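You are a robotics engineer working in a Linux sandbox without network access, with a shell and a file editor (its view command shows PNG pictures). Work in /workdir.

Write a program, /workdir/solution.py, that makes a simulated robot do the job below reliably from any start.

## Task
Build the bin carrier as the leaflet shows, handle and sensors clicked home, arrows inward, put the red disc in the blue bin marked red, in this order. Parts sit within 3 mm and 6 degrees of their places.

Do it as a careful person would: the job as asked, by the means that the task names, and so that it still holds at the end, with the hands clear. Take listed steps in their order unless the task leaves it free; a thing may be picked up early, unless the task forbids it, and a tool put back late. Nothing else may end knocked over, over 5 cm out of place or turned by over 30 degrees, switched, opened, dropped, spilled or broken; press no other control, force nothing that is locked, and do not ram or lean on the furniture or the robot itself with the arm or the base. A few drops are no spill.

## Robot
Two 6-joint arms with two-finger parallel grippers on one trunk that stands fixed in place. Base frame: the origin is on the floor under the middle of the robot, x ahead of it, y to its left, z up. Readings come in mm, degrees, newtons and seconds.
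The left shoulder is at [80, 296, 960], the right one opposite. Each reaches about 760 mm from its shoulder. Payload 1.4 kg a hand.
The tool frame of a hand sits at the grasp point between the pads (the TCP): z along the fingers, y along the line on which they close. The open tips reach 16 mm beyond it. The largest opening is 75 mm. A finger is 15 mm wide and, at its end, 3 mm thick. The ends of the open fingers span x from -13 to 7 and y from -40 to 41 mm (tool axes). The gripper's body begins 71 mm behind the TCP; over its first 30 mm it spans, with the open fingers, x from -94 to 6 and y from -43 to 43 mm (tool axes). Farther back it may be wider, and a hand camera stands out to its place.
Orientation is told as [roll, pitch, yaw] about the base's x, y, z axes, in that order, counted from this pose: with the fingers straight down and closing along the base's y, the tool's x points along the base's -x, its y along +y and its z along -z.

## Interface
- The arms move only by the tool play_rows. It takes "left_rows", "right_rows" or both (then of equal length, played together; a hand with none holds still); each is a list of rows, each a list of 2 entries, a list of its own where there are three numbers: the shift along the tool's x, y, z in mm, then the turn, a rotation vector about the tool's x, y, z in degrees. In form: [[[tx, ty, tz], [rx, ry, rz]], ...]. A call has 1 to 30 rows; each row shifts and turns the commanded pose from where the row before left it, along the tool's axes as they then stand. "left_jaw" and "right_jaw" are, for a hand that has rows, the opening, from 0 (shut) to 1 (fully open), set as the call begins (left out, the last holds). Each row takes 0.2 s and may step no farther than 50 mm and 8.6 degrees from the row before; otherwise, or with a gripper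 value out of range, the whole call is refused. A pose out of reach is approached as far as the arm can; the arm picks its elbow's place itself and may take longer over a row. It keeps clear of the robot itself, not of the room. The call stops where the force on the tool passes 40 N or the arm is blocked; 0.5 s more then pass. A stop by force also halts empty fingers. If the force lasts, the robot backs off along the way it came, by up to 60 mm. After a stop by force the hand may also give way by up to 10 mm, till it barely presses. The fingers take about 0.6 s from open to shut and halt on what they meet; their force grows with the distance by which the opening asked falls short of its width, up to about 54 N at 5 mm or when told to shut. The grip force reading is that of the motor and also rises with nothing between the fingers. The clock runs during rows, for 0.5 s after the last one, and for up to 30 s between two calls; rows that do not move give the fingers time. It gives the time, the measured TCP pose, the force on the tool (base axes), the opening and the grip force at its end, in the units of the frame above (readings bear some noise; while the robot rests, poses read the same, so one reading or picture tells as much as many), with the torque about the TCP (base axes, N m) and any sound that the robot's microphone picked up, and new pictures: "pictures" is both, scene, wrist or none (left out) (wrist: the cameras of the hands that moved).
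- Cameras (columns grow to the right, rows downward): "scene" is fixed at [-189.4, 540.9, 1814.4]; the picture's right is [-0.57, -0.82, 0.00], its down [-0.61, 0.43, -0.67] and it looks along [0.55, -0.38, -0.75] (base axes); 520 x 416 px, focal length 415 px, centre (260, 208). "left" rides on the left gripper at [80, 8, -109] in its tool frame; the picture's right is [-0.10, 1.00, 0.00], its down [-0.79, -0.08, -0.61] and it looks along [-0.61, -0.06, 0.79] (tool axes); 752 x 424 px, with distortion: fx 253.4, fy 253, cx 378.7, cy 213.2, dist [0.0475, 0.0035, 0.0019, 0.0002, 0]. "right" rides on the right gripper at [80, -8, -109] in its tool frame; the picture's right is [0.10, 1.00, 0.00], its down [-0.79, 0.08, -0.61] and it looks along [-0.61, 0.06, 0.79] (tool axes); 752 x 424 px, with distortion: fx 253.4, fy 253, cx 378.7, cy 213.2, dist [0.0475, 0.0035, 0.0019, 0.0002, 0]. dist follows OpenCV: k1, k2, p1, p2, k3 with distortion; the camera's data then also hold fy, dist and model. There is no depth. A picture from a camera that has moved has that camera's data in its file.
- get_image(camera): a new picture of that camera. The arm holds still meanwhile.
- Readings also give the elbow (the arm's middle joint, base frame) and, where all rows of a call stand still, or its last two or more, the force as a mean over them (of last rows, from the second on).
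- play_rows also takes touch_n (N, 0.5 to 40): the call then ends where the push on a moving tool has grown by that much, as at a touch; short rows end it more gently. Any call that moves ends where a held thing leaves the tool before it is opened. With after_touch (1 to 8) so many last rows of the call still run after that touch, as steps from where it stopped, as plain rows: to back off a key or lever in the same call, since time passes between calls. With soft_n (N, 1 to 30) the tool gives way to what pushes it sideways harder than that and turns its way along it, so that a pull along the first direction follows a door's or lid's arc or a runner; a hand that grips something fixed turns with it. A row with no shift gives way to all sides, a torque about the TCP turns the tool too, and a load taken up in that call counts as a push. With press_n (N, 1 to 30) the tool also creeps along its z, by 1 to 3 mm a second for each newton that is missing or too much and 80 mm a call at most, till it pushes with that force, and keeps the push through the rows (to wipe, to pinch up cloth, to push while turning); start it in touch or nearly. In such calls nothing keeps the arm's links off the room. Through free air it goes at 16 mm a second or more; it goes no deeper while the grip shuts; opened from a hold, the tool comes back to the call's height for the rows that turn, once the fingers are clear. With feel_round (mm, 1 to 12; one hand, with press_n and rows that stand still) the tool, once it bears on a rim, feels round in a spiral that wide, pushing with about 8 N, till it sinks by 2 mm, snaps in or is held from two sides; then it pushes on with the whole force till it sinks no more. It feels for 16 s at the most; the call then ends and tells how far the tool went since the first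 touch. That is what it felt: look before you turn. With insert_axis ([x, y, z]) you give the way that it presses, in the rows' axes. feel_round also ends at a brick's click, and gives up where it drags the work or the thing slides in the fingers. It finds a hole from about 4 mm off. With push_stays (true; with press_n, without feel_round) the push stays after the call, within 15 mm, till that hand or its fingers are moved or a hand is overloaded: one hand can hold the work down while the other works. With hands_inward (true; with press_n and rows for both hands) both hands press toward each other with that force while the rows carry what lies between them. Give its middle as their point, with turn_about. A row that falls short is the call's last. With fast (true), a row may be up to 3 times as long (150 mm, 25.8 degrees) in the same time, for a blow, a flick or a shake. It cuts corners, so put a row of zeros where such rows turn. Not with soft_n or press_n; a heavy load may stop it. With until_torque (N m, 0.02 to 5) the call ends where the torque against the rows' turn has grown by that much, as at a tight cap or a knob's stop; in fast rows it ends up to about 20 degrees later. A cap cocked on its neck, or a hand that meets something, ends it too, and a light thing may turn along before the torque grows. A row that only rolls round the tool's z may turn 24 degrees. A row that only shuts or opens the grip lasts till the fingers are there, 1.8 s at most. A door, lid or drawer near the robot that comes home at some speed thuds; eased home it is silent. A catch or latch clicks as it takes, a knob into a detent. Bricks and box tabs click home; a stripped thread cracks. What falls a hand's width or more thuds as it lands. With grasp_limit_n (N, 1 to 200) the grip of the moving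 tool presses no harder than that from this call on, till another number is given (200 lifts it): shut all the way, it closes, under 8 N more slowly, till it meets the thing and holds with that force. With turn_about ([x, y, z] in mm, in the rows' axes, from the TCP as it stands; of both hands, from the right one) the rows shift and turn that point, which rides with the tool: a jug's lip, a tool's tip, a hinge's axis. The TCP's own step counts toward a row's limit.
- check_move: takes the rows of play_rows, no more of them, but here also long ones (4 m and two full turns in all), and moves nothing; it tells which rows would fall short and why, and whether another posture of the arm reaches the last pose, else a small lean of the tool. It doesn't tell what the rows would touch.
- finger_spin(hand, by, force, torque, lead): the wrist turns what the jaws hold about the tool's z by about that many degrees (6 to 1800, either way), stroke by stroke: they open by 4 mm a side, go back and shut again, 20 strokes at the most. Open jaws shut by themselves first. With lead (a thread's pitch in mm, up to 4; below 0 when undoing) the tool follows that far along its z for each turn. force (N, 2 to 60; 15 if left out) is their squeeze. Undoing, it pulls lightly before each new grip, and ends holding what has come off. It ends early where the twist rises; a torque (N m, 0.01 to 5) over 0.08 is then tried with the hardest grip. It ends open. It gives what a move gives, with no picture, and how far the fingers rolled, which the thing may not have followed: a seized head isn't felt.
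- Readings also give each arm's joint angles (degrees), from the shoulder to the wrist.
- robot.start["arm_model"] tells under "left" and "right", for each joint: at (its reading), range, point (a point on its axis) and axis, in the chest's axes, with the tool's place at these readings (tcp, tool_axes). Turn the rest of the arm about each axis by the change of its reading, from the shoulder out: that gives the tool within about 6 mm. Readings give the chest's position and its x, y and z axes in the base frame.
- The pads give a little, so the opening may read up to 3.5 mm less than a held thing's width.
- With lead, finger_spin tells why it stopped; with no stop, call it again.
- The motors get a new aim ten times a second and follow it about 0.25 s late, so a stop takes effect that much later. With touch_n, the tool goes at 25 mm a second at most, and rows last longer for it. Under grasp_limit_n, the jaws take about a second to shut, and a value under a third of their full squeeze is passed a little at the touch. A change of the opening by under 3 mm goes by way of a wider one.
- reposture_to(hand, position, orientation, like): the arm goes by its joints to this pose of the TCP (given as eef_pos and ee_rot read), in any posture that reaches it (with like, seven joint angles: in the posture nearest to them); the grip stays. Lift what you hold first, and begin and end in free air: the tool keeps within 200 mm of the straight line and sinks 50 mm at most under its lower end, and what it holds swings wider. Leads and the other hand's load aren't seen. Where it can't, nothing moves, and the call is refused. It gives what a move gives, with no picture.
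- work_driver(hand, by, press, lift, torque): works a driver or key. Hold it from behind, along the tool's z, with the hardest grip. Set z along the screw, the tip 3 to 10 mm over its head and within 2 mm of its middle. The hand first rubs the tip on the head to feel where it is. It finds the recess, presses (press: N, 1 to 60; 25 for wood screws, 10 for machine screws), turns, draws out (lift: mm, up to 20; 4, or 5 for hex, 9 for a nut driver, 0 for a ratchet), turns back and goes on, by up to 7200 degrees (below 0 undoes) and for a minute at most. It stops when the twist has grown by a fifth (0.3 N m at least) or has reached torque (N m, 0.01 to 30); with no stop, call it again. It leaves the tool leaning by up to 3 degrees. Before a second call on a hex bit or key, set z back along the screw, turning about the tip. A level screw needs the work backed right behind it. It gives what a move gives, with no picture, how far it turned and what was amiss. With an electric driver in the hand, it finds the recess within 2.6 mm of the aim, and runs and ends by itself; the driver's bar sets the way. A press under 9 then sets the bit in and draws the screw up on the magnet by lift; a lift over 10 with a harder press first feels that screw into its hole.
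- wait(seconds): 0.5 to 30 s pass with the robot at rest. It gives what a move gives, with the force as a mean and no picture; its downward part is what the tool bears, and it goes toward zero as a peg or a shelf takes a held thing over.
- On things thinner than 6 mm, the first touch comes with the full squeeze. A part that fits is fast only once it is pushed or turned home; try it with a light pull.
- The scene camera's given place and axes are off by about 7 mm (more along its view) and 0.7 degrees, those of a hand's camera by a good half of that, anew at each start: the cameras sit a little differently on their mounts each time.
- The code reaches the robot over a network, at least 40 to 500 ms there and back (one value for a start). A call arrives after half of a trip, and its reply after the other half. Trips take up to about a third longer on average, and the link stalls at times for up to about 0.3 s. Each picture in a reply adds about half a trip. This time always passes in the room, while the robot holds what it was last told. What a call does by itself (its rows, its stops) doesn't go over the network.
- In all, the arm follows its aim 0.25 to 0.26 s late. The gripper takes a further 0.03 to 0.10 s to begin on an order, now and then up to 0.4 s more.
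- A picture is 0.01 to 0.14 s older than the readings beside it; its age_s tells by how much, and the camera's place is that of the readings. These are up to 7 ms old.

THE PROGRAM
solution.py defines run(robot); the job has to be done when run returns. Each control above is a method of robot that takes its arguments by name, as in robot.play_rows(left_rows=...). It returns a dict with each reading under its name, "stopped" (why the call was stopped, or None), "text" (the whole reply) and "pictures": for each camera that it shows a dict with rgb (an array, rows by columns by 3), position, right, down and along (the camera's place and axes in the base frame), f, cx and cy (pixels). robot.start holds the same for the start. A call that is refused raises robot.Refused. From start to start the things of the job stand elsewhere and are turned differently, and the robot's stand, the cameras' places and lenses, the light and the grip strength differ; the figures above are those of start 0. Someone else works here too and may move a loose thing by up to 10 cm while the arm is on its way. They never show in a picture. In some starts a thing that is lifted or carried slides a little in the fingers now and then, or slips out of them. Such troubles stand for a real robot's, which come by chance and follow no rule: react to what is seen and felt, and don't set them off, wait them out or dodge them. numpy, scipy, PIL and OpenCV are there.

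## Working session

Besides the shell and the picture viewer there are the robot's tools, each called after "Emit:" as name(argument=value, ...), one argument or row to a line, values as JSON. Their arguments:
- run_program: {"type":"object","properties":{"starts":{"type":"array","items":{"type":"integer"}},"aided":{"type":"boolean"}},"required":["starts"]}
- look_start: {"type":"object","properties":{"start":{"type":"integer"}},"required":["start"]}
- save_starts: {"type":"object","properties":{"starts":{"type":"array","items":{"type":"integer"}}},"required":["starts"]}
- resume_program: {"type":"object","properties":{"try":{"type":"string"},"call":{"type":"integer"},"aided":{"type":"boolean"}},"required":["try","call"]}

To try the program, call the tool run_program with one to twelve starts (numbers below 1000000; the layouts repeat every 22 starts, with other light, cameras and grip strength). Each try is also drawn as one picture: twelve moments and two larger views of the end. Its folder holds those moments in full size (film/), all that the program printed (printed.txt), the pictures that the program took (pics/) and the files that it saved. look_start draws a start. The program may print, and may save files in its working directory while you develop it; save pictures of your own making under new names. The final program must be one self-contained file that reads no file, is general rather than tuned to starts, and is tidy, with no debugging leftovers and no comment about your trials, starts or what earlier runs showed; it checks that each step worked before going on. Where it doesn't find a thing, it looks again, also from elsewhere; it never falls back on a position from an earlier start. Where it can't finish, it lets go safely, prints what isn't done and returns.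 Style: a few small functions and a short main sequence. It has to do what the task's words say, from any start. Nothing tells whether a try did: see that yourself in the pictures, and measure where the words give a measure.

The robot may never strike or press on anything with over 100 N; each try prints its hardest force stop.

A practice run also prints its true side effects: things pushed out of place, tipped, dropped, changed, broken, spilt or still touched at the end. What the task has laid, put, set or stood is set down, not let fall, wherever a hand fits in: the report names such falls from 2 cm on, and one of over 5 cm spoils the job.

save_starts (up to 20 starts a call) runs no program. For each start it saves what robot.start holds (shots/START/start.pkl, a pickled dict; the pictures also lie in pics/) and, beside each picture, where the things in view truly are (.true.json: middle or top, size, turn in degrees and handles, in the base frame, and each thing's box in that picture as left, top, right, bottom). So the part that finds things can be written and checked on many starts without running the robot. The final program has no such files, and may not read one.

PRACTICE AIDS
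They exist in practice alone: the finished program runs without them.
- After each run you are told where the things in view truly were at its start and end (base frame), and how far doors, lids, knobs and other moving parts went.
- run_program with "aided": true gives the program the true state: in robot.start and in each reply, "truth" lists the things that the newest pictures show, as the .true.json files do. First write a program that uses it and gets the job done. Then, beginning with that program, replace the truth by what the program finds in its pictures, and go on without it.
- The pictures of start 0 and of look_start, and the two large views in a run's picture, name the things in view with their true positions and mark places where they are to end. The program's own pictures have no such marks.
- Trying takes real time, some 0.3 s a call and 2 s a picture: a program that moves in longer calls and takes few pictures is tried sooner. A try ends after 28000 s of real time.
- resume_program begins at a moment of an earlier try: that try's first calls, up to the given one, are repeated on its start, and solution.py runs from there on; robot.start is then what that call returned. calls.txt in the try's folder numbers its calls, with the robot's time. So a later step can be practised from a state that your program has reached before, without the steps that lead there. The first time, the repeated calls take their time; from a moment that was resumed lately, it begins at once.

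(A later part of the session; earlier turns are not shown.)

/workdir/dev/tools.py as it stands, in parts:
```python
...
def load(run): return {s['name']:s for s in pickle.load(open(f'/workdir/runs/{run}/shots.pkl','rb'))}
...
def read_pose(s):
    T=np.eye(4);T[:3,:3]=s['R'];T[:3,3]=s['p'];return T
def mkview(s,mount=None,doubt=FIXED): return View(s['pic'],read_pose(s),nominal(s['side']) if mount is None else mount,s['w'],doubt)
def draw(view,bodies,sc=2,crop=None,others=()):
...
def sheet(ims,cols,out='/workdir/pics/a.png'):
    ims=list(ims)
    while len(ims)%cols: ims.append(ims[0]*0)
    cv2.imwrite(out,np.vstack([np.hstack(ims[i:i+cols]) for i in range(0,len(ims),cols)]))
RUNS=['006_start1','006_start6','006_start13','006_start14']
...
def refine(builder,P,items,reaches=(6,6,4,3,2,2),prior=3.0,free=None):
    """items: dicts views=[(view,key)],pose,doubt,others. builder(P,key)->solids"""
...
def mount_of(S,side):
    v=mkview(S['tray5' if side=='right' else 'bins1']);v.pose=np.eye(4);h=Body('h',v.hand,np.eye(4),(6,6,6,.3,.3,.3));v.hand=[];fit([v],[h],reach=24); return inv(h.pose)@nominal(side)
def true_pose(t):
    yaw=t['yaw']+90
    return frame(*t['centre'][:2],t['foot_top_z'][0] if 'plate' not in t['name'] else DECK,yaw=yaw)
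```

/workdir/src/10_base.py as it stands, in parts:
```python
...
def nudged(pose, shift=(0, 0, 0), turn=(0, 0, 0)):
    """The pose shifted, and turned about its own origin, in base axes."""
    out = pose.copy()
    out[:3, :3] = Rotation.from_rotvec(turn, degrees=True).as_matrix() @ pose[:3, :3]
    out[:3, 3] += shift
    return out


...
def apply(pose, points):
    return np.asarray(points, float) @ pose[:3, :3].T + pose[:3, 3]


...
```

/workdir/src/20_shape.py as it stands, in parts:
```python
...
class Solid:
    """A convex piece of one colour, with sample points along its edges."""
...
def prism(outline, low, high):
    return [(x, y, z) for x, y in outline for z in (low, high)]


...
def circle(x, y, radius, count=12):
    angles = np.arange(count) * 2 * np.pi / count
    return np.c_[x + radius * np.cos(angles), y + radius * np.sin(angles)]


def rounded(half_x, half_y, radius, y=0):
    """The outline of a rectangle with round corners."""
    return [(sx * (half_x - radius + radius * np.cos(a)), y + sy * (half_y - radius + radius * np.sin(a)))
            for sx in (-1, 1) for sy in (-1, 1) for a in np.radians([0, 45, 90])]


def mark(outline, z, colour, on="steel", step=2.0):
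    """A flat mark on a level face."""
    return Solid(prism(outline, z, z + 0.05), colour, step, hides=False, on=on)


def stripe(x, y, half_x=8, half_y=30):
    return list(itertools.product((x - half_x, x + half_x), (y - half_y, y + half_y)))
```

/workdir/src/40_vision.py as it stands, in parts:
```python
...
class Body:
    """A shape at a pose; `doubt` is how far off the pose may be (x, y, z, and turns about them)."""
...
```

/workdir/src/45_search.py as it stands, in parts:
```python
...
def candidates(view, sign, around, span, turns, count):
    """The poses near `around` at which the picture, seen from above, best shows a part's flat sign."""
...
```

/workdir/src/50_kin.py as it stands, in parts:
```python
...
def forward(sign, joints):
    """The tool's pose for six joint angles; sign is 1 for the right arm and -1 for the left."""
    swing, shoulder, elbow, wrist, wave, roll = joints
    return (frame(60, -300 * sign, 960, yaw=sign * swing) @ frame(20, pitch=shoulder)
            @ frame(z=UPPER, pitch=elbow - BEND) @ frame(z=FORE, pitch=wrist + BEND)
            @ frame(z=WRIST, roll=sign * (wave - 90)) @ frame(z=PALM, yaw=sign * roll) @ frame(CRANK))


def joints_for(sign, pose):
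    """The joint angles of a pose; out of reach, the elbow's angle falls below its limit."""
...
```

View /workdir/pics/a.png

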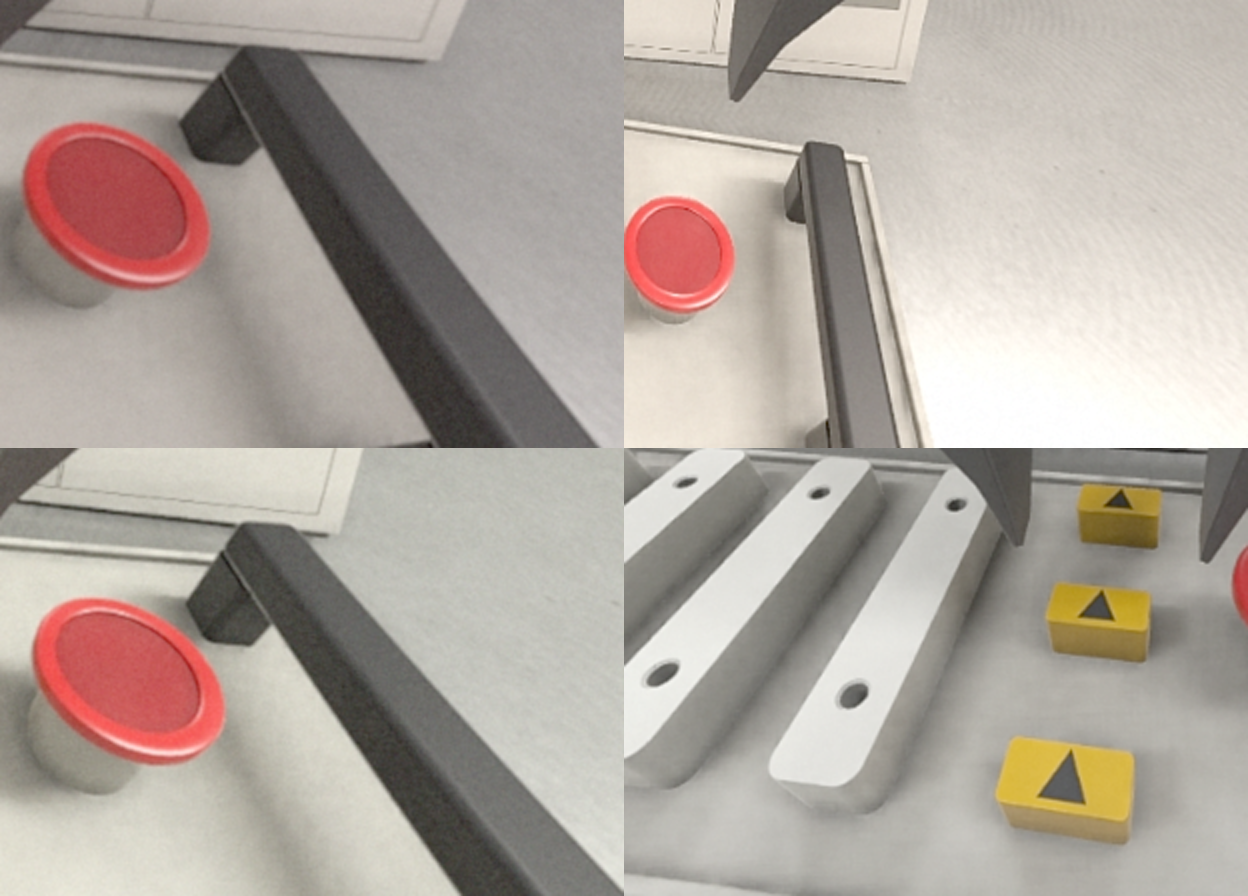

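```bash
cd /workdir && cat >> src/30_models.py <<'EOF'
def guide_shape():
    outline = rounded(55, 11, 4)
    holes = [mark(circle(x, 0, 3.3), 20, "black", step=1.8) for x in (-35, 35)]
    return [Solid(prism(outline, 0, 20), "steel", 6), mark(outline, 20, "white", step=3)] + holes


def sensor_shape():
    arrow = mark([(5.5, 0), (-5, 5), (-5, -5)], 18, "black", "yellow")
    return [Solid(prism(rounded(7, 15, 1.5), 0, 18), "yellow", 2, creases=True), arrow]


def handle_shape():
    bar = [(x, y, z + 34) for x, z in rounded(8, 6, 2) for y in (-54, 54)]
    return [Solid(bar, "black")] + [Solid(prism(rounded(8, 9, 2, y), 0, 28), "black") for y in (-45, 45)]


def disc_shape():
    return [Solid(prism(circle(0, 0, 19, 32), 0, 5) + prism(circle(0, 0, 20, 32), 1.5, 3.5), "red")]


EOF
cat > dev/t8.py <<'EOF'
exec(open('dev/tools.py').read())
SH={'bin guide':guide_shape(),'bin sensor':sensor_shape(),'pull handle':handle_shape(),'red disc':disc_shape()}
SIGN=('yellow',14,[(np.array(stripe(x,0,9,15)),1) for x in (-46,0,46)])
ims=[];ALL=[]
for run in RUNS:
    S=load(run); M=mount_of(S,'right')
    tr={(t['name'],round(t['centre'][0]/20),round(t['centre'][1]/20)):t for n in ('tray1','tray5') for t in S[n]['truth'] if t['name'] in SH}.values()
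    B=[Body(t['name'],SH[t['name']],true_pose(t)) for t in tr]
    mid=sorted([b for b in B if 'sensor' in b.name],key=lambda b:b.pose[0,3])[1]; V=[]
    for n in range(1,6):
        s=S[f'tray{n}']; v=mkview(s,M,(10,10,6,4,4,4)); best=None
        for c in candidates(v,SIGN,mid.pose,40,range(-9,10,3),2)+([None] if V else []):
            v.pose=mid.pose@inv(c)@read_pose(s) if c is not None else read_pose(s)@inv(read_pose(S['tray1']))@V[0].pose
            fit([v],B,reach=24); fit([v],B,reach=12)
            k=sum(b.seen for b in B)
            if best is None or k>best[0]: best=k,v.pose
        v.pose=best[1]; V.append(v)
    for b in B: b.doubt=(.5,.5,.01,.01,.01,.5)
    fit(V,B,reach=6)
    print(run,[round(b.support,2) for b in B]); print(*[np.concatenate(gap(read_pose(S[f'tray{n+1}']),v.pose)) for n,v in enumerate(V)],sep='\n')
    ims.append(draw(V[2],B,2,(0,180,752,244))); ALL.append((V,B))
sheet(ims[:2],1)
def items(name): return [dict(views=[(v,None) for v in V],pose=b.pose,doubt=(.5,.5,.01,.01,.01,.5),others=[o for o in B if o is not b]) for V,B in ALL for b in B if b.name==name]
def G(P,k):
    g=type('g',(),P); outline = rounded(g.l, g.w, g.r)
    holes = [mark(circle(x*g.d, 0, g.hr), g.hz, "black", step=1.9) for x in (-1, 1)]
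    return [Solid(prism(outline, g.z0, g.h), "steel", 6.1), mark(outline, g.h, "white", step=3.1)] + holes
refine(G,dict(l=55,w=11,r=4,d=35,hr=3.3,hz=20.1,h=20,z0=0),items('bin guide'),(3,2,2,2))
def Sn(P,k):
    g=type('g',(),P)
    return [Solid(prism(rounded(g.l, g.w, g.r), g.z0, g.h), "yellow", 2.1, creases=True), mark([(g.a, 0), (g.b, g.c), (g.b, -g.c)], g.h, "black", "yellow",2.1)]
refine(Sn,dict(l=7,w=15,r=1.5,z0=0,h=18,a=5.5,b=-5,c=5),items('bin sensor'),(3,2,2,2))
def H(P,k):
    g=type('g',(),P)
    bar = [(x, y, z + g.z) for x, z in rounded(g.w, g.t, g.r) for y in (-g.l, g.l)]
    return [Solid(bar, "black",3.1)] + [Solid(prism(rounded(g.lw, g.ll, 2, y*g.d), 0, 28), "black",3.1) for y in (-1, 1)]
refine(H,dict(z=34,w=8,t=6,r=2,l=54,lw=8,ll=9,d=45),items('pull handle'),(4,3,2,2,2))
def D(P,k):
    g=type('g',(),P)
    return [Solid(prism(circle(0, 0, g.a, 32), 0, g.h) + prism(circle(0, 0, g.b, 32), 1.5, 3.5), "red",4.5)]
refine(D,dict(a=19,b=20,h=5),items('red disc'),(3,2,2,2))
EOF
time python3 dev/t8.py
```

```text
006_start1 [np.float64(0.95), np.float64(0.94), np.float64(0.92), np.float64(0.95), np.float64(0.9), np.float64(0.96), np.float64(0.97), np.float64(0.88), np.float64(0.75)]
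[ 0.   6.8 -0.4  1.1  2.3  0.3]
[ 1.4  8.9 -2.8  1.5  2.2  0.4]
[-0.6  6.2 -0.7  0.8  2.4  0.2]
[-2.   3.3 -0.9 -0.4  2.3  0.2]
[-0.   4.3  0.7 -0.2  2.6  0.3]
006_start6 [np.float64(0.87), np.float64(0.89), np.float64(0.9), np.float64(0.92), np.float64(0.88), np.float64(0.92), np.float64(0.91), np.float64(0.79), np.float64(0.83)]
[-1.5  6.5  1.7 -1.8  3.4 -0.8]
[ 0.1  8.2 -1.2 -0.9  3.8 -0.7]
[-2.3  5.3  1.1 -2.1  3.2 -0.8]
[-2.4  2.3  0.1 -3.2  2.3 -1.1]
[-0.7  4.7  1.9 -3.3  2.6 -0.6]
006_start13 [np.float64(0.93), np.float64(0.92), np.float64(0.92), np.float64(0.92), np.float64(0.97), np.float64(0.97), np.float64(0.96), np.float64(0.84), np.float64(0.35)]
[ 0.3  1.7  1.5  2.1 -0.1  1.2]
[ 1.4  2.1 -0.5  2.2 -0.3  1.5]
[-0.   2.4  0.3  2.1  0.1  1.4]
[-1.7  1.5  0.5  1.6  0.7  1.4]
[0.5 2.5 1.7 1.8 0.8 1.4]
006_start14 [np.float64(0.89), np.float64(0.91), np.float64(0.94), np.float64(0.95), np.float64(0.97), np.float64(0.95), np.float64(0.93), np.float64(0.79), np.float64(0.88)]
[-2.4 -8.1  4.4 -1.2 -3.2 -1.2]
[-2.4 -9.2  4.1 -1.1 -2.8 -1. ]
[-1.1 -6.6  3.8 -0.8 -3.2 -1.1]
[-0.3 -1.5  5.7  0.3 -3.5 -1.1]
[ 0.7 -1.   3.7 -0.  -3.  -1.2]
support 0.93 resid 0.1 {'l': 55.11, 'w': 11.03, 'r': 4.46, 'd': 35.07, 'hr': 3.34, 'hz': 19.6, 'h': 20.02, 'z0': 0.37}
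support 0.97 resid 0.18 {'l': 6.96, 'w': 14.98, 'r': 2.17, 'z0': 0.92, 'h': 18.01, 'a': 6.03, 'b': -4.76, 'c': 5.4}
support 0.97 resid 0.18 {'z': 33.58, 'w': 7.65, 't': 6.42, 'r': 1.69, 'l': 52.88, 'lw': 7.53, 'll': 8.85, 'd': 45.27}
support 0.86 resid 0.23 {'a': 19.57, 'b': 19.99, 'h': 5.64}
real	0m26.119s
user	0m41.887s
sys	0m0.272s
```

View /workdir/pics/a.png

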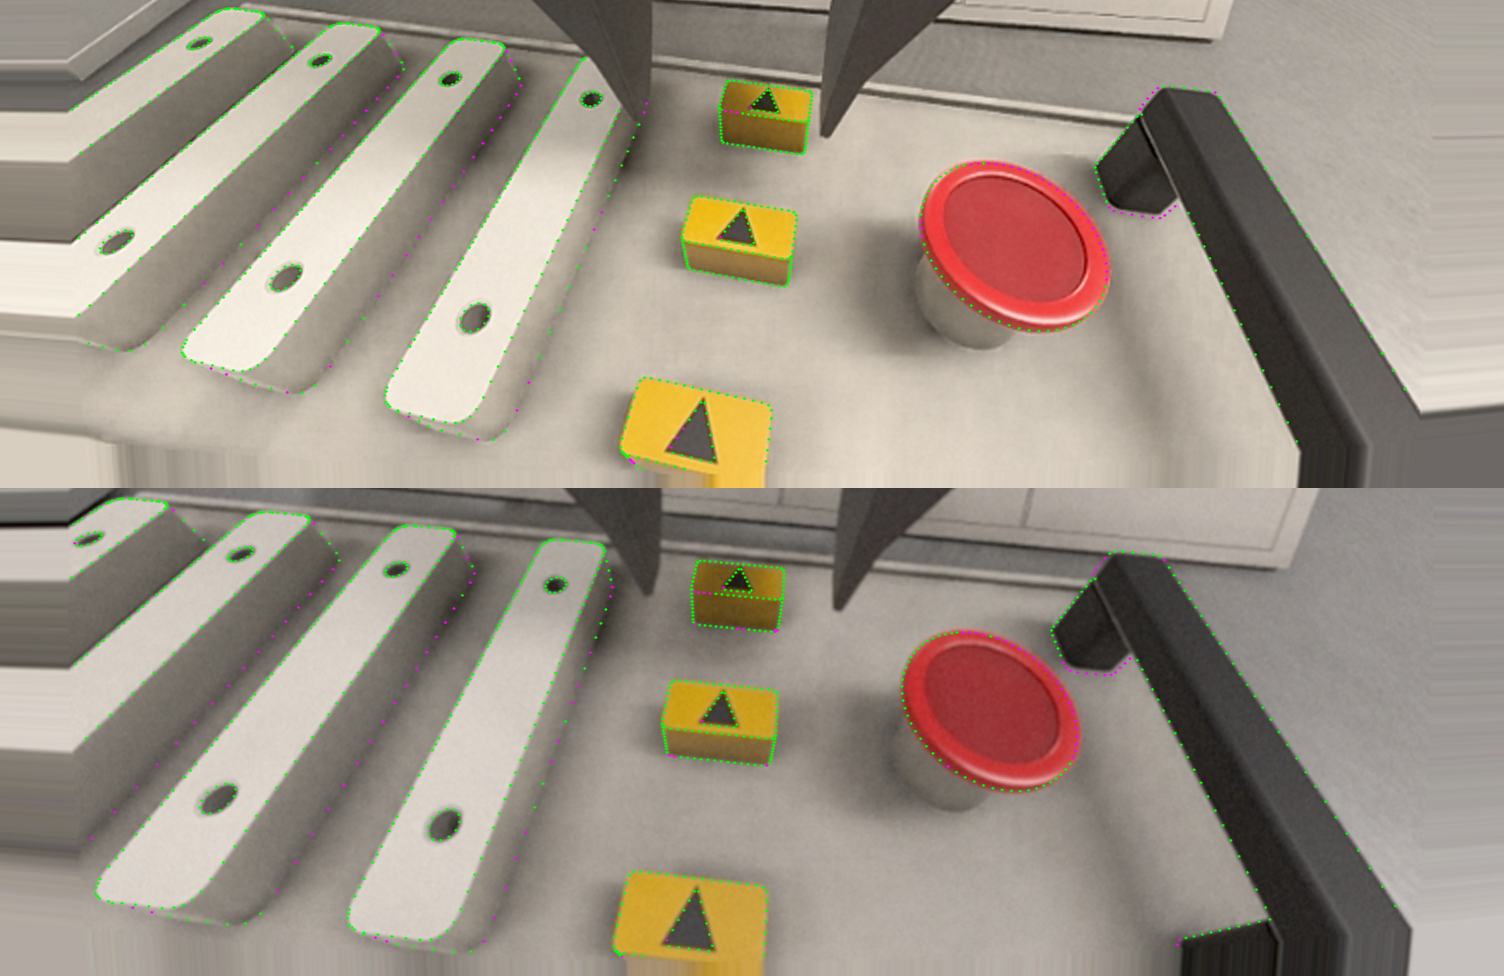

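```bash
cd /workdir && python3 - <<'EOF'
import re
s=open('src/30_models.py').read()
s=s.replace("rounded(55, 11, 4)","rounded(55, 11, 4.5)").replace("[(5.5, 0), (-5, 5), (-5, -5)]","[(6, 0), (-4.8, 5.4), (-4.8, -5.4)]").replace("prism(rounded(7, 15, 1.5), 0, 18)","prism(rounded(7, 15, 2), 0.7, 18)")
s=s.replace("""    bar = [(x, y, z + 34) for x, z in rounded(8, 6, 2) for y in (-54, 54)]""","""    bar = [(x, y, z + 33.7) for x, z in rounded(7.8, 6.3, 2) for y in (-53, 53)]""").replace("prism(rounded(8, 9, 2, y), 0, 28)","prism(rounded(7.8, 8.8, 2, y), 1, 28)")
s=s.replace("prism(circle(0, 0, 19, 32), 0, 5) + prism(circle(0, 0, 20, 32), 1.5, 3.5)","prism(circle(0, 0, 19.6, 32), 0, 5.5)")
open('src/30_models.py','w').write(s)
import cv2,numpy as np
ims=[]
for r,n,c in [('006_start6','bins3',(250,180,312,230)),('006_start6','bins4',(340,170,312,224)),('006_start14','shield2',(320,190,312,230)),('006_start13','bins2',(130,190,312,230))]:
    im=cv2.imread(f'/workdir/runs/{r}/{n}.png')[c[1]:c[1]+224,c[0]:c[0]+c[2]]
    ims.append(cv2.resize((255*(im/255)**.6).astype(np.uint8),None,fx=2,fy=2,interpolation=cv2.INTER_CUBIC))
cv2.imwrite('/workdir/pics/a.png',np.vstack([np.hstack(ims[:2]),np.hstack(ims[2:])]))
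EOF
```

```text
(no output)
```

View /workdir/pics/a.png

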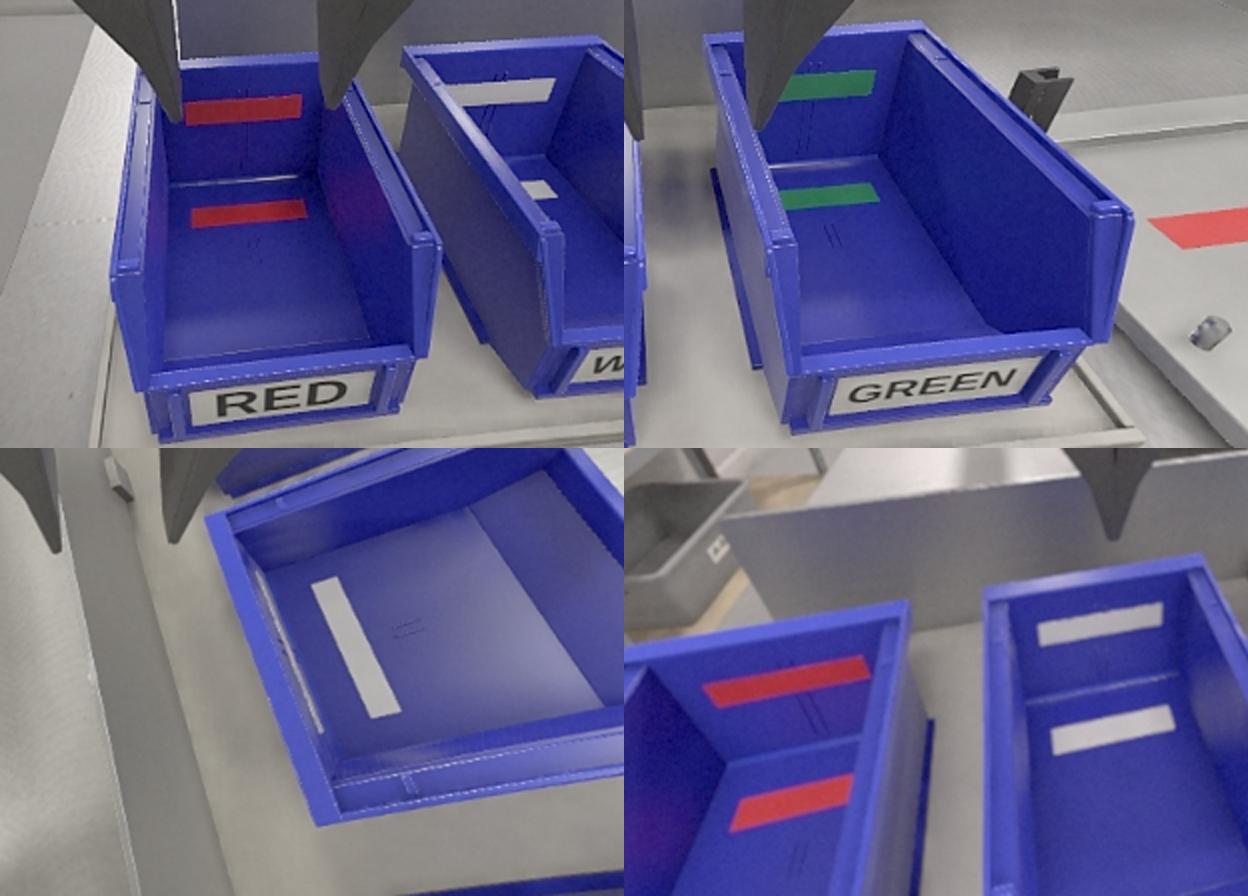

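```bash
cd /workdir && cat > dev/t9.py <<'EOF'
exec(open('dev/tools.py').read())
from scipy.optimize import least_squares
CAL=pickle.load(open('dev/cal.pkl','rb'))
def corrected(sign,read,e): return nudged(forward(sign,joints_for(sign,read)+e[:6]),e[6:9])
def calib(run,side):
    sign=1 if side=='right' else -1
    D=[(r,t) for ru,si,r,t,T in CAL if ru==run and si==side]
    def res(e): return np.r_[np.concatenate([np.concatenate(gap(corrected(sign,r,e),t))/(1,1,1,.2,.2,.2) for r,t in D]),e/(1,1,1,3,3,3,5,5,5)]
    return least_squares(res,np.zeros(9),loss='soft_l1').x
P=dict(wy=44,bx=56,top=78,fx=-45,lowx=-64,lowz=40,chin=-62,chinz=12,toe=-38,ry=52.5,rz=70,lip=66.5,fy=50,fz=4,sx=35,sh=6,sw=28,kx=54,kz=50,kh=6,lx=-64,lz=25,lh=9,lw=32,iy=41,fry=50,frx=-64)
def one(P,colour):
    g=type('g',(),P)
    side=[(g.bx,0),(g.bx,g.rz),(g.fx,g.rz),(g.lowx,g.lowz),(g.chin,g.chinz),(g.toe,0)]
    parts=[box((g.bx-1.5,g.bx),(-g.wy,g.wy),(0,g.top)),box((g.bx,g.lip),(-g.ry,g.ry),(g.top-3,g.top)),box((g.toe,g.bx),(-g.fy,g.fy),(0,2.5)),
      [(x,y,z) for x,z in [(g.frx,g.lowz),(g.frx+4,g.lowz),(g.chin,g.chinz),(g.chin+2,g.chinz)] for y in (-g.wy,g.wy)],
      [(x,y,z) for x,z in [(g.toe,0),(g.toe,2),(g.chin,g.chinz),(g.chin+2,g.chinz)] for y in (-g.wy,g.wy)]]
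    for s in (-1,1):
        parts+=[[(x,s*y,z) for x,z in side for y in (g.iy,g.wy)],box((g.fx,g.lip),(s*g.iy,s*g.ry),(g.rz,g.top)),
                [(x+d,s*y,z) for x,z,yy in [(g.fx,g.top,g.ry),(g.lowx,g.lowz,g.fry)] for y in (g.iy,yy) for d in (0,3)]]
    S=[Solid(c,'blue',4.1) for c in parts]
    S+=[mark(stripe(g.sx,0,g.sh,g.sw),3,colour,'blue',3.1),Solid(box((g.kx,g.kx+.05),(-g.sw,g.sw),(g.kz-g.kh,g.kz+g.kh)),colour,3.1,False,on='blue'),
        Solid(box((g.lx-.5,g.lx-.45),(-g.lw,g.lw),(g.lz-g.lh,g.lz+g.lh)),'white',3.1,False,on='blue')]
    return S
import copy
def moved(sol,T):
    o=copy.copy(sol); o.corners=apply(T,sol.corners); o.planes=sol.planes@inv(T); s=sol.samples.copy(); s[:,:3]=apply(T,s[:,:3])
    for k in (3,6,9): s[:,k:k+3]=s[:,k:k+3]@T[:3,:3].T
    o.samples=s; return o
TR={};items=[]
for run in RUNS:
    S=load(run); M=mount_of(S,'left'); e=calib(run,'left'); print(run,e)
    for n in ['bins1','bins2','bins3','bins4','shield1','shield2']:
        tr={round(t['centre'][1]/60):t for m in ('bins1',n) for t in S[m]['truth'] if t['name']=='carrier bin'}
        tr=sorted(tr.values(),key=lambda t:-t['centre'][1]); assert len(tr)==3
        key=tuple(tuple(t['centre']) for t in tr); T=true_pose(tr[1]); TR[key]=[inv(T)@true_pose(t) for t in tr]
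        v=mkview(S[n],M); v.pose=corrected(-1,v.pose,e)
        items.append(dict(view=v,key=key,pose=T,T=T,doubt=(4,4,3,.4,.4,.6),run=run,n=n,sh=[t for t in S['bins1']['truth'] if 'shield' in t['name']][0]))
def B(P,key): return [moved(s,T) for T,c in zip(TR[key],BAYS) for s in one(P,c)]
if __name__=='__main__':
    if os.path.exists('dev/binP.pkl'): P.update(pickle.load(open('dev/binP.pkl','rb')))
    sheet([draw(it['view'],[Body('p',B(P,it['key']),it['pose'])],2,(20,170,712,254)) for it in (items[9],items[-1])],1)
EOF
time python3 dev/t9.py
```

```text
006_start1 [-0.7  0.3  0.3  0.9 -0.2  0.6  2.8 -3.4 -0.3]
006_start6 [-0.2 -0.1  0.4  1.5 -0.6  0.2  7.5  1.7 -3.3]
006_start13 [ 0.1 -0.   0.2  0.9  0.7  1.5  4.4  0.6 -1.7]
006_start14 [  0.5  -0.3   0.3  -3.1   1.1  -1.2 -10.2   0.5  -1.1]
real	0m3.718s
user	0m3.802s
sys	0m0.256s
```

View /workdir/pics/a.png

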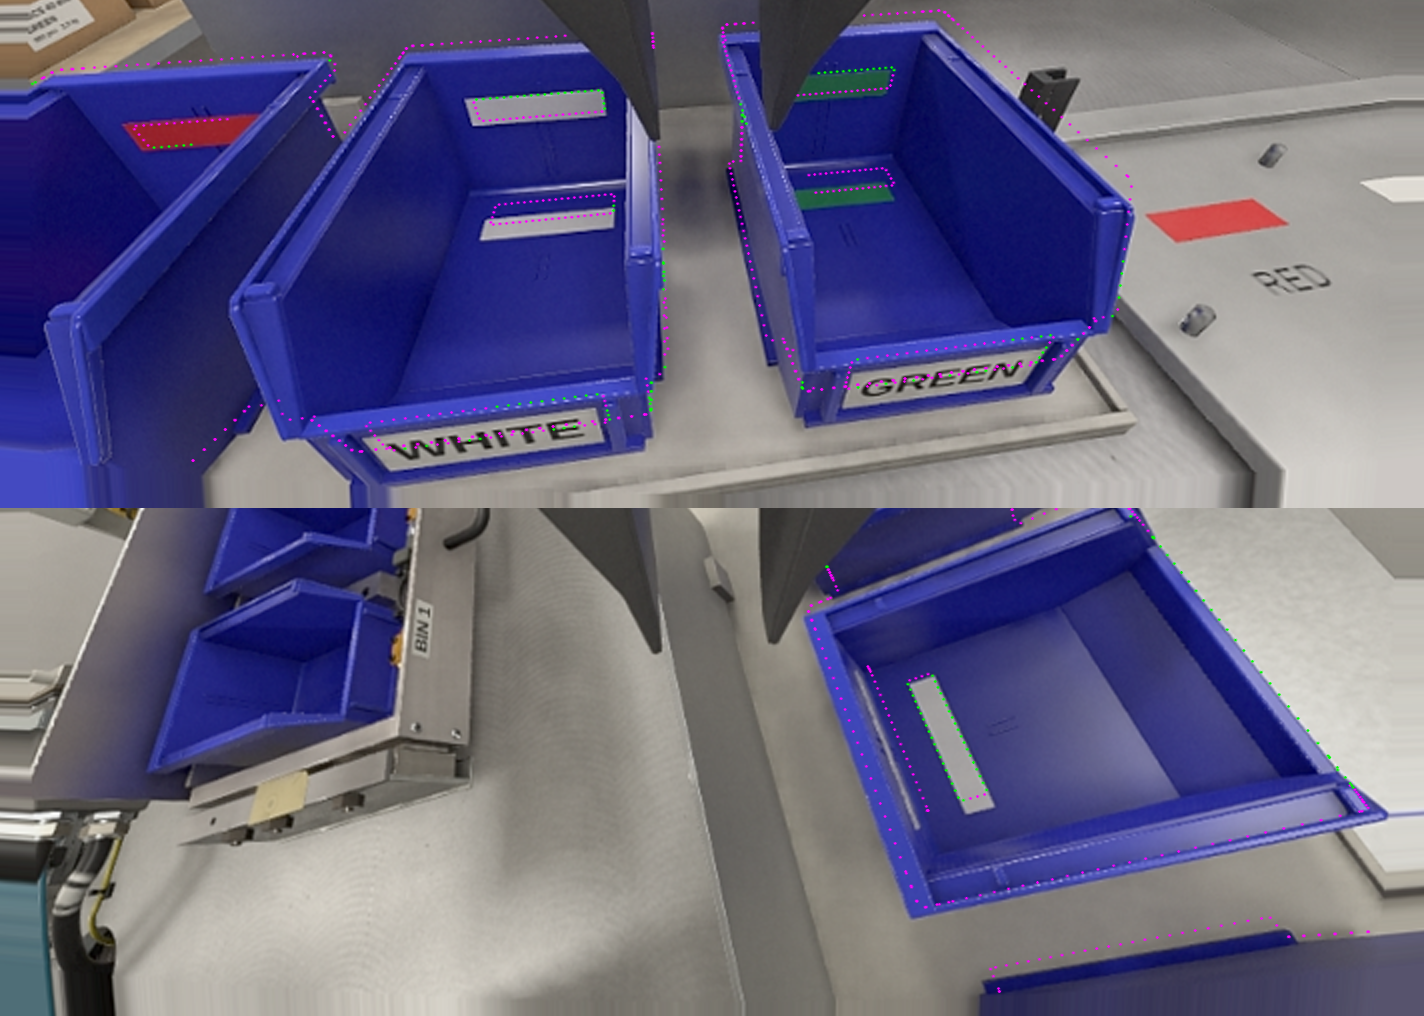

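```bash
cd /workdir && cat > dev/t10.py <<'EOF'
__name__='x'
exec(open('dev/t9.py').read())
P.update(lowz=37,lz=21,chinz=8)
for it in items:
    it['doubt']=(9,9,5,.6,.6,1.5)
    b=Body('p',B(P,it['key']),it['pose'],it['doubt']); fit([it['view']],[b],reach=24);fit([it['view']],[b],reach=12); it['pose0']=it['pose']; it['pose']=b.pose
    print(it['run'],it['n'],round(b.support,2),*gap(it['T'],b.pose))
use=[it for it in items if it['run']!='006_start1']
refine(B,P,use,(8,6,4,3,3,2),prior=4)
pickle.dump(P,open('dev/binP.pkl','wb'))
pickle.dump([(it['run'],it['n'],it['T']@inv(it['pose'])@it['view'].pose) for it in use],open('dev/binV.pkl','wb'))
sheet([draw(it['view'],[Body('p',B(P,it['key']),it['pose'])],2,(20,170,712,254)) for it in (items[9],items[-1])],1)
EOF
time python3 dev/t10.py
```

```text
006_start1 [-0.7  0.3  0.3  0.9 -0.2  0.6  2.8 -3.4 -0.3]
006_start6 [-0.2 -0.1  0.4  1.5 -0.6  0.2  7.5  1.7 -3.3]
006_start13 [ 0.1 -0.   0.2  0.9  0.7  1.5  4.4  0.6 -1.7]
006_start14 [  0.5  -0.3   0.3  -3.1   1.1  -1.2 -10.2   0.5  -1.1]
006_start1 bins1 0.5 [-9.8  3.7 -0.6] [0.7 3.3 0.6]
006_start1 bins2 0.55 [-3.3  2.  -2.8] [0.5 0.3 0.4]
006_start1 bins3 0.4 [-7.7  3.9 -2.3] [0.9 1.  1.1]
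006_start1 bins4 0.52 [-8.9  2.   2.3] [0.7 4.  0.4]
006_start1 shield1 0.61 [-6.2  4.2  3.5] [0.7 3.4 0.1]
006_start1 shield2 0.61 [-6.8  4.6  5. ] [1.  2.5 0.8]
006_start6 bins1 0.54 [-6.5  3.4 -2.3] [0.7 3.2 0.5]
006_start6 bins2 0.5 [-0.2  1.8 -4.3] [ 0.7 -0.2  0. ]
006_start6 bins3 0.41 [-5.2  2.6 -2.9] [1.  2.9 0.7]
006_start6 bins4 0.48 [-5.9  1.9  0.2] [0.9 3.8 0.3]
006_start6 shield1 0.59 [-3.9  3.3  1.4] [0.4 3.4 0.1]
006_start6 shield2 0.51 [-4.1  3.5  2.5] [0.6 2.7 0.6]
006_start13 bins1 0.47 [-5.7  3.4  0.1] [0.4 3.2 0.1]
006_start13 bins2 0.54 [ 0.9  2.8 -3.5] [ 0.9 -1.  -0.3]
006_start13 bins3 0.48 [-5.6  2.9 -0.3] [0.4 3.7 0.1]
006_start13 bins4 0.43 [-4.3  1.6  1.6] [ 0.3  2.8 -0.2]
006_start13 shield1 0.57 [-2.9  1.8  2. ] [-0.4  3.  -0.2]
006_start13 shield2 0.54 [-2.8  2.8  5. ] [0.3 2.3 0.2]
006_start14 bins1 0.46 [-2.6  2.6  0.1] [ 0.6  2.8 -0.2]
006_start14 bins2 0.51 [ 3.4  1.5 -2.2] [ 0.6 -0.4 -0.5]
006_start14 bins3 0.48 [-0.4  2.1 -0.6] [0.6 1.6 0.4]
006_start14 bins4 0.49 [ 2.7  1.6 -2. ] [ 0.4 -1.2 -0.7]
006_start14 shield1 0.62 [-0.9  2.4  3. ] [ 0.3  2.9 -0.3]
006_start14 shield2 0.58 [-0.5  3.1  2.8] [ 0.6  2.8 -0. ]
support 0.87 resid 0.23 {'wy': 43.9, 'bx': 66.94, 'top': 79.68, 'fx': -48.96, 'lowx': -64.58, 'lowz': 42.55, 'chin': -63.84, 'chinz': 3.72, 'toe': -41.34, 'ry': 52.21, 'rz': 69.5, 'lip': 68.96, 'fy': 48.73, 'fz': 4.0, 'sx': 33.93, 'sh': 6.26, 'sw': 30.33, 'kx': 58.7, 'kz': 52.77, 'kh': 7.66, 'lx': -63.45, 'lz': 21.95, 'lh': 8.09, 'lw': 31.05, 'iy': 39.06, 'fry': 48.03, 'frx': -64.44}
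real	1m57.894s
user	1m57.742s
sys	0m0.468s
```

View /workdir/pics/a.png

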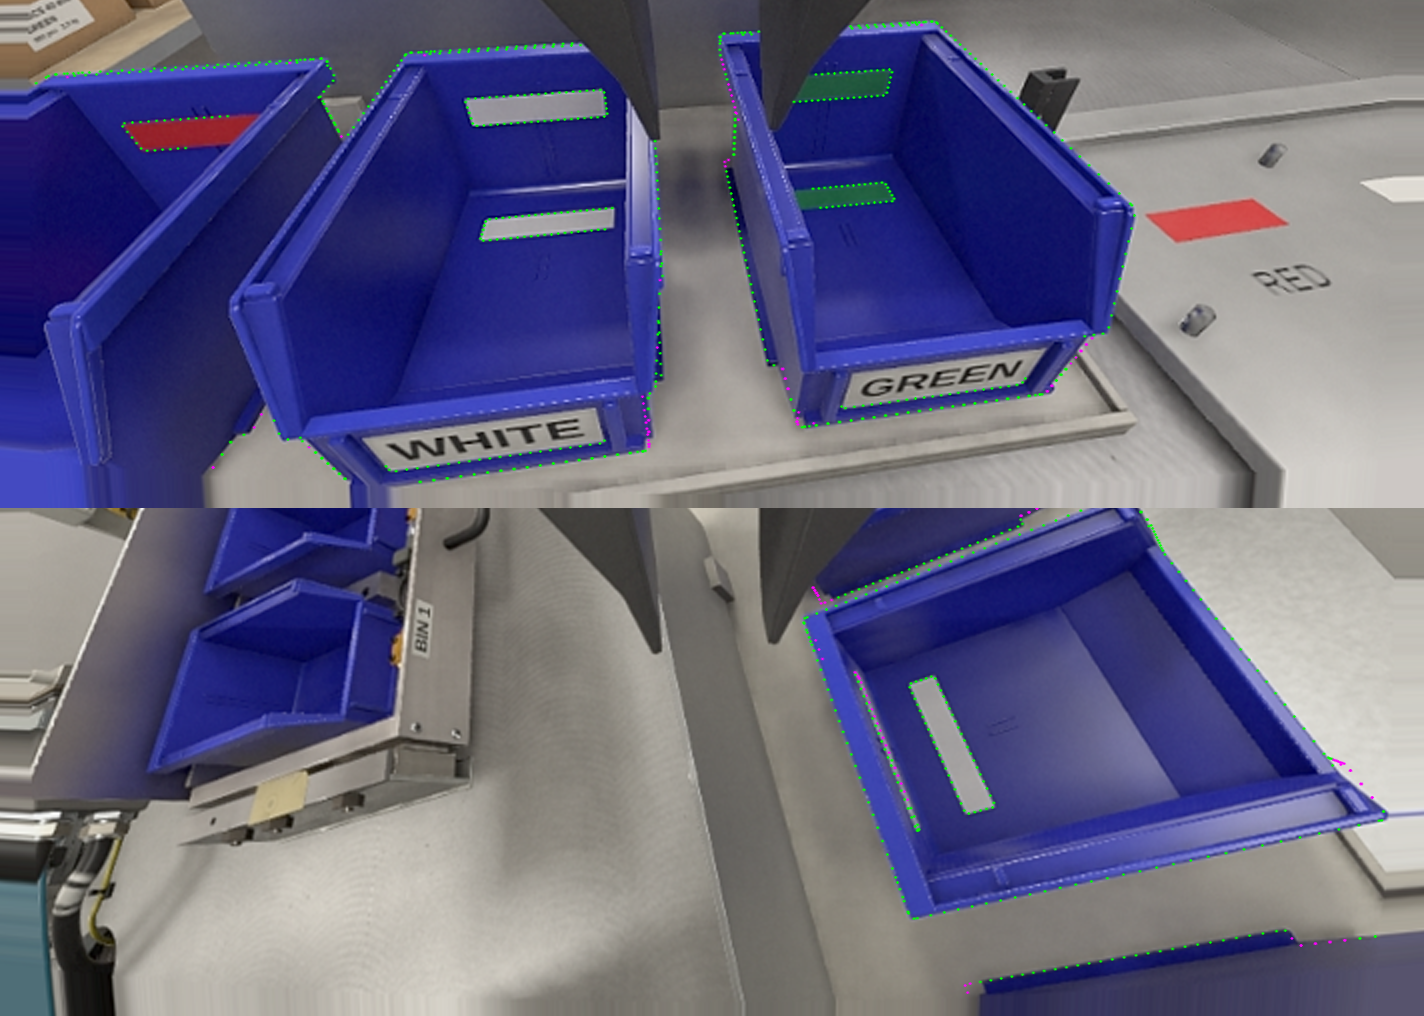

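```bash
cd /workdir && cat > dev/t11.py <<'EOF'
__name__='x'
exec(open('dev/t9.py').read())
P=dict(wy=44,bx=60,fx=-51,lowx=-66.5,lowz=41,chin=-66,chinz=2,toe=-43,heel=60,ry=52.3,rz=68,fy=49.5,sx=31.7,sh=6.3,sw=30.2,sz=1.4,kx=56.5,kz=51,kh=7.6,lx=-66,lz=20.3,lh=8,lw=31,iy=40,fry=48,fx2=-48,fwy=42)
def one(P,colour):
    g=type('g',(),P)
    side=[(g.bx,2),(g.bx,g.rz),(g.fx,g.rz),(-62,g.lowz),(-62,2)]
    parts=[box((g.bx-1.5,g.bx),(-g.wy,g.wy),(0,78)),box((g.bx,66.5),(-g.ry,g.ry),(75,78)),box((g.toe,g.heel),(-g.fy,g.fy),(0,g.sz-.1)),
      box((g.chin+.1,-60),(-g.fwy,g.fwy),(g.chinz,g.lowz)),box((-62,0),(-40,40),(1,1.2))]
    for s in (-1,1):
        parts+=[[(x,s*y,z) for x,z in side for y in (g.iy,g.wy)],box((g.fx,66.5),(s*44,s*g.ry),(g.rz,78)),
                [(x+d,s*y,z) for x,z,yy in [(g.fx2,78,g.ry),(g.lowx,g.lowz,g.fry)] for y in (g.iy,yy) for d in (0,3)]]
    S=[Solid(c,'blue',4.1) for c in parts]
    S+=[mark(stripe(g.sx,0,g.sh,g.sw),g.sz,colour,'blue',3.1),Solid(box((g.kx,g.kx+.05),(-g.sw,g.sw),(g.kz-g.kh,g.kz+g.kh)),colour,3.1,False,on='blue'),
        Solid(box((g.chin,g.chin+.05),(-g.lw,g.lw),(g.lz-g.lh,g.lz+g.lh)),'white',3.1,False,on='blue')]
    return S
V={(r,n):p for r,n,p in pickle.load(open('dev/binV.pkl','rb'))}
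use=[it for it in items if it['run']!='006_start1']
for it in use:
    it['pose0']=it['T']; it['pose']=it['view'].pose@inv(V[it['run'],it['n']])@it['T']; it['doubt']=(9,9,5,.6,.6,1.5)
refine(B,P,use,(4,3,3,2,2),prior=4)
for it in use: print(it['run'],it['n'],*gap(it['T'],it['pose']))
pickle.dump(P,open('dev/binP.pkl','wb'))
ims=[]
for it in (items[7],items[-2],items[14]):
    b=Body('p',B(P,it['key']),it['pose']); sh=Body('s',[Solid([(x,y,z+50) for y,z in rounded(170,50,4) for x in (-1.5,1.5)],'steel',4)],it['pose']@inv(it['T'])@true_pose(it['sh']))
    ims.append(draw(it['view'],[b,sh],1,(0,100,752,324)))
sheet(ims,2)
EOF
time python3 dev/t11.py
```

```text
006_start1 [-0.7  0.3  0.3  0.9 -0.2  0.6  2.8 -3.4 -0.3]
006_start6 [-0.2 -0.1  0.4  1.5 -0.6  0.2  7.5  1.7 -3.3]
006_start13 [ 0.1 -0.   0.2  0.9  0.7  1.5  4.4  0.6 -1.7]
006_start14 [  0.5  -0.3   0.3  -3.1   1.1  -1.2 -10.2   0.5  -1.1]
support 0.88 resid 0.19 {'wy': 44.84, 'bx': 62.01, 'fx': -52.1, 'lowx': -67.35, 'lowz': 41.37, 'chin': -66.75, 'chinz': 2.74, 'toe': -44.26, 'heel': 57.52, 'ry': 52.28, 'rz': 68.11, 'fy': 49.16, 'sx': 31.41, 'sh': 6.26, 'sw': 30.34, 'sz': 1.39, 'kx': 56.09, 'kz': 51.28, 'kh': 7.65, 'lx': -66.0, 'lz': 16.26, 'lh': 3.41, 'lw': 30.98, 'iy': 43.52, 'fry': 47.73, 'fx2': -51.68, 'fwy': 43.67}
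006_start6 bins1 [-2.   3.6 -5. ] [0.7 0.5 0.4]
006_start6 bins2 [-0.9  1.6 -3.9] [0.7 0.3 0.2]
006_start6 bins3 [-1.4  2.5 -5.7] [0.9 0.6 0.3]
006_start6 bins4 [-0.7  2.1 -3.5] [0.7 0.2 0.3]
006_start6 shield1 [ 0.1  2.6 -2. ] [0.6 0.5 0.1]
006_start6 shield2 [-0.6  3.8 -2.9] [0.5 0.7 0.5]
006_start13 bins1 [-1.5  4.1 -3. ] [0.7 0.4 0. ]
006_start13 bins2 [-0.6  2.4 -2.6] [ 0.7  0.3 -0.2]
006_start13 bins3 [-1.5  4.  -3.4] [1.  0.4 0. ]
006_start13 bins4 [-0.4  2.4 -1.6] [0.7 0.1 0. ]
006_start13 shield1 [ 1.   1.8 -1.7] [ 0.2  0.3 -0.2]
006_start13 shield2 [ 0.3  3.9 -1.8] [0.4 0.5 0.1]
006_start14 bins1 [ 1.3  2.8 -2.3] [ 0.4 -0.  -0.2]
006_start14 bins2 [ 2.3  1.4 -1.6] [ 0.5  0.3 -0.5]
006_start14 bins3 [ 2.2  2.4 -2.1] [ 0.6  0.  -0.4]
006_start14 bins4 [ 2.5  1.8 -1.6] [ 0.5 -0.1 -0.3]
006_start14 shield1 [ 3.   2.1 -0.5] [ 0.6  0.1 -0.3]
006_start14 shield2 [ 2.8  3.6 -1.6] [ 0.4  0.5 -0.2]
real	1m19.433s
user	1m19.242s
sys	0m0.440s
```

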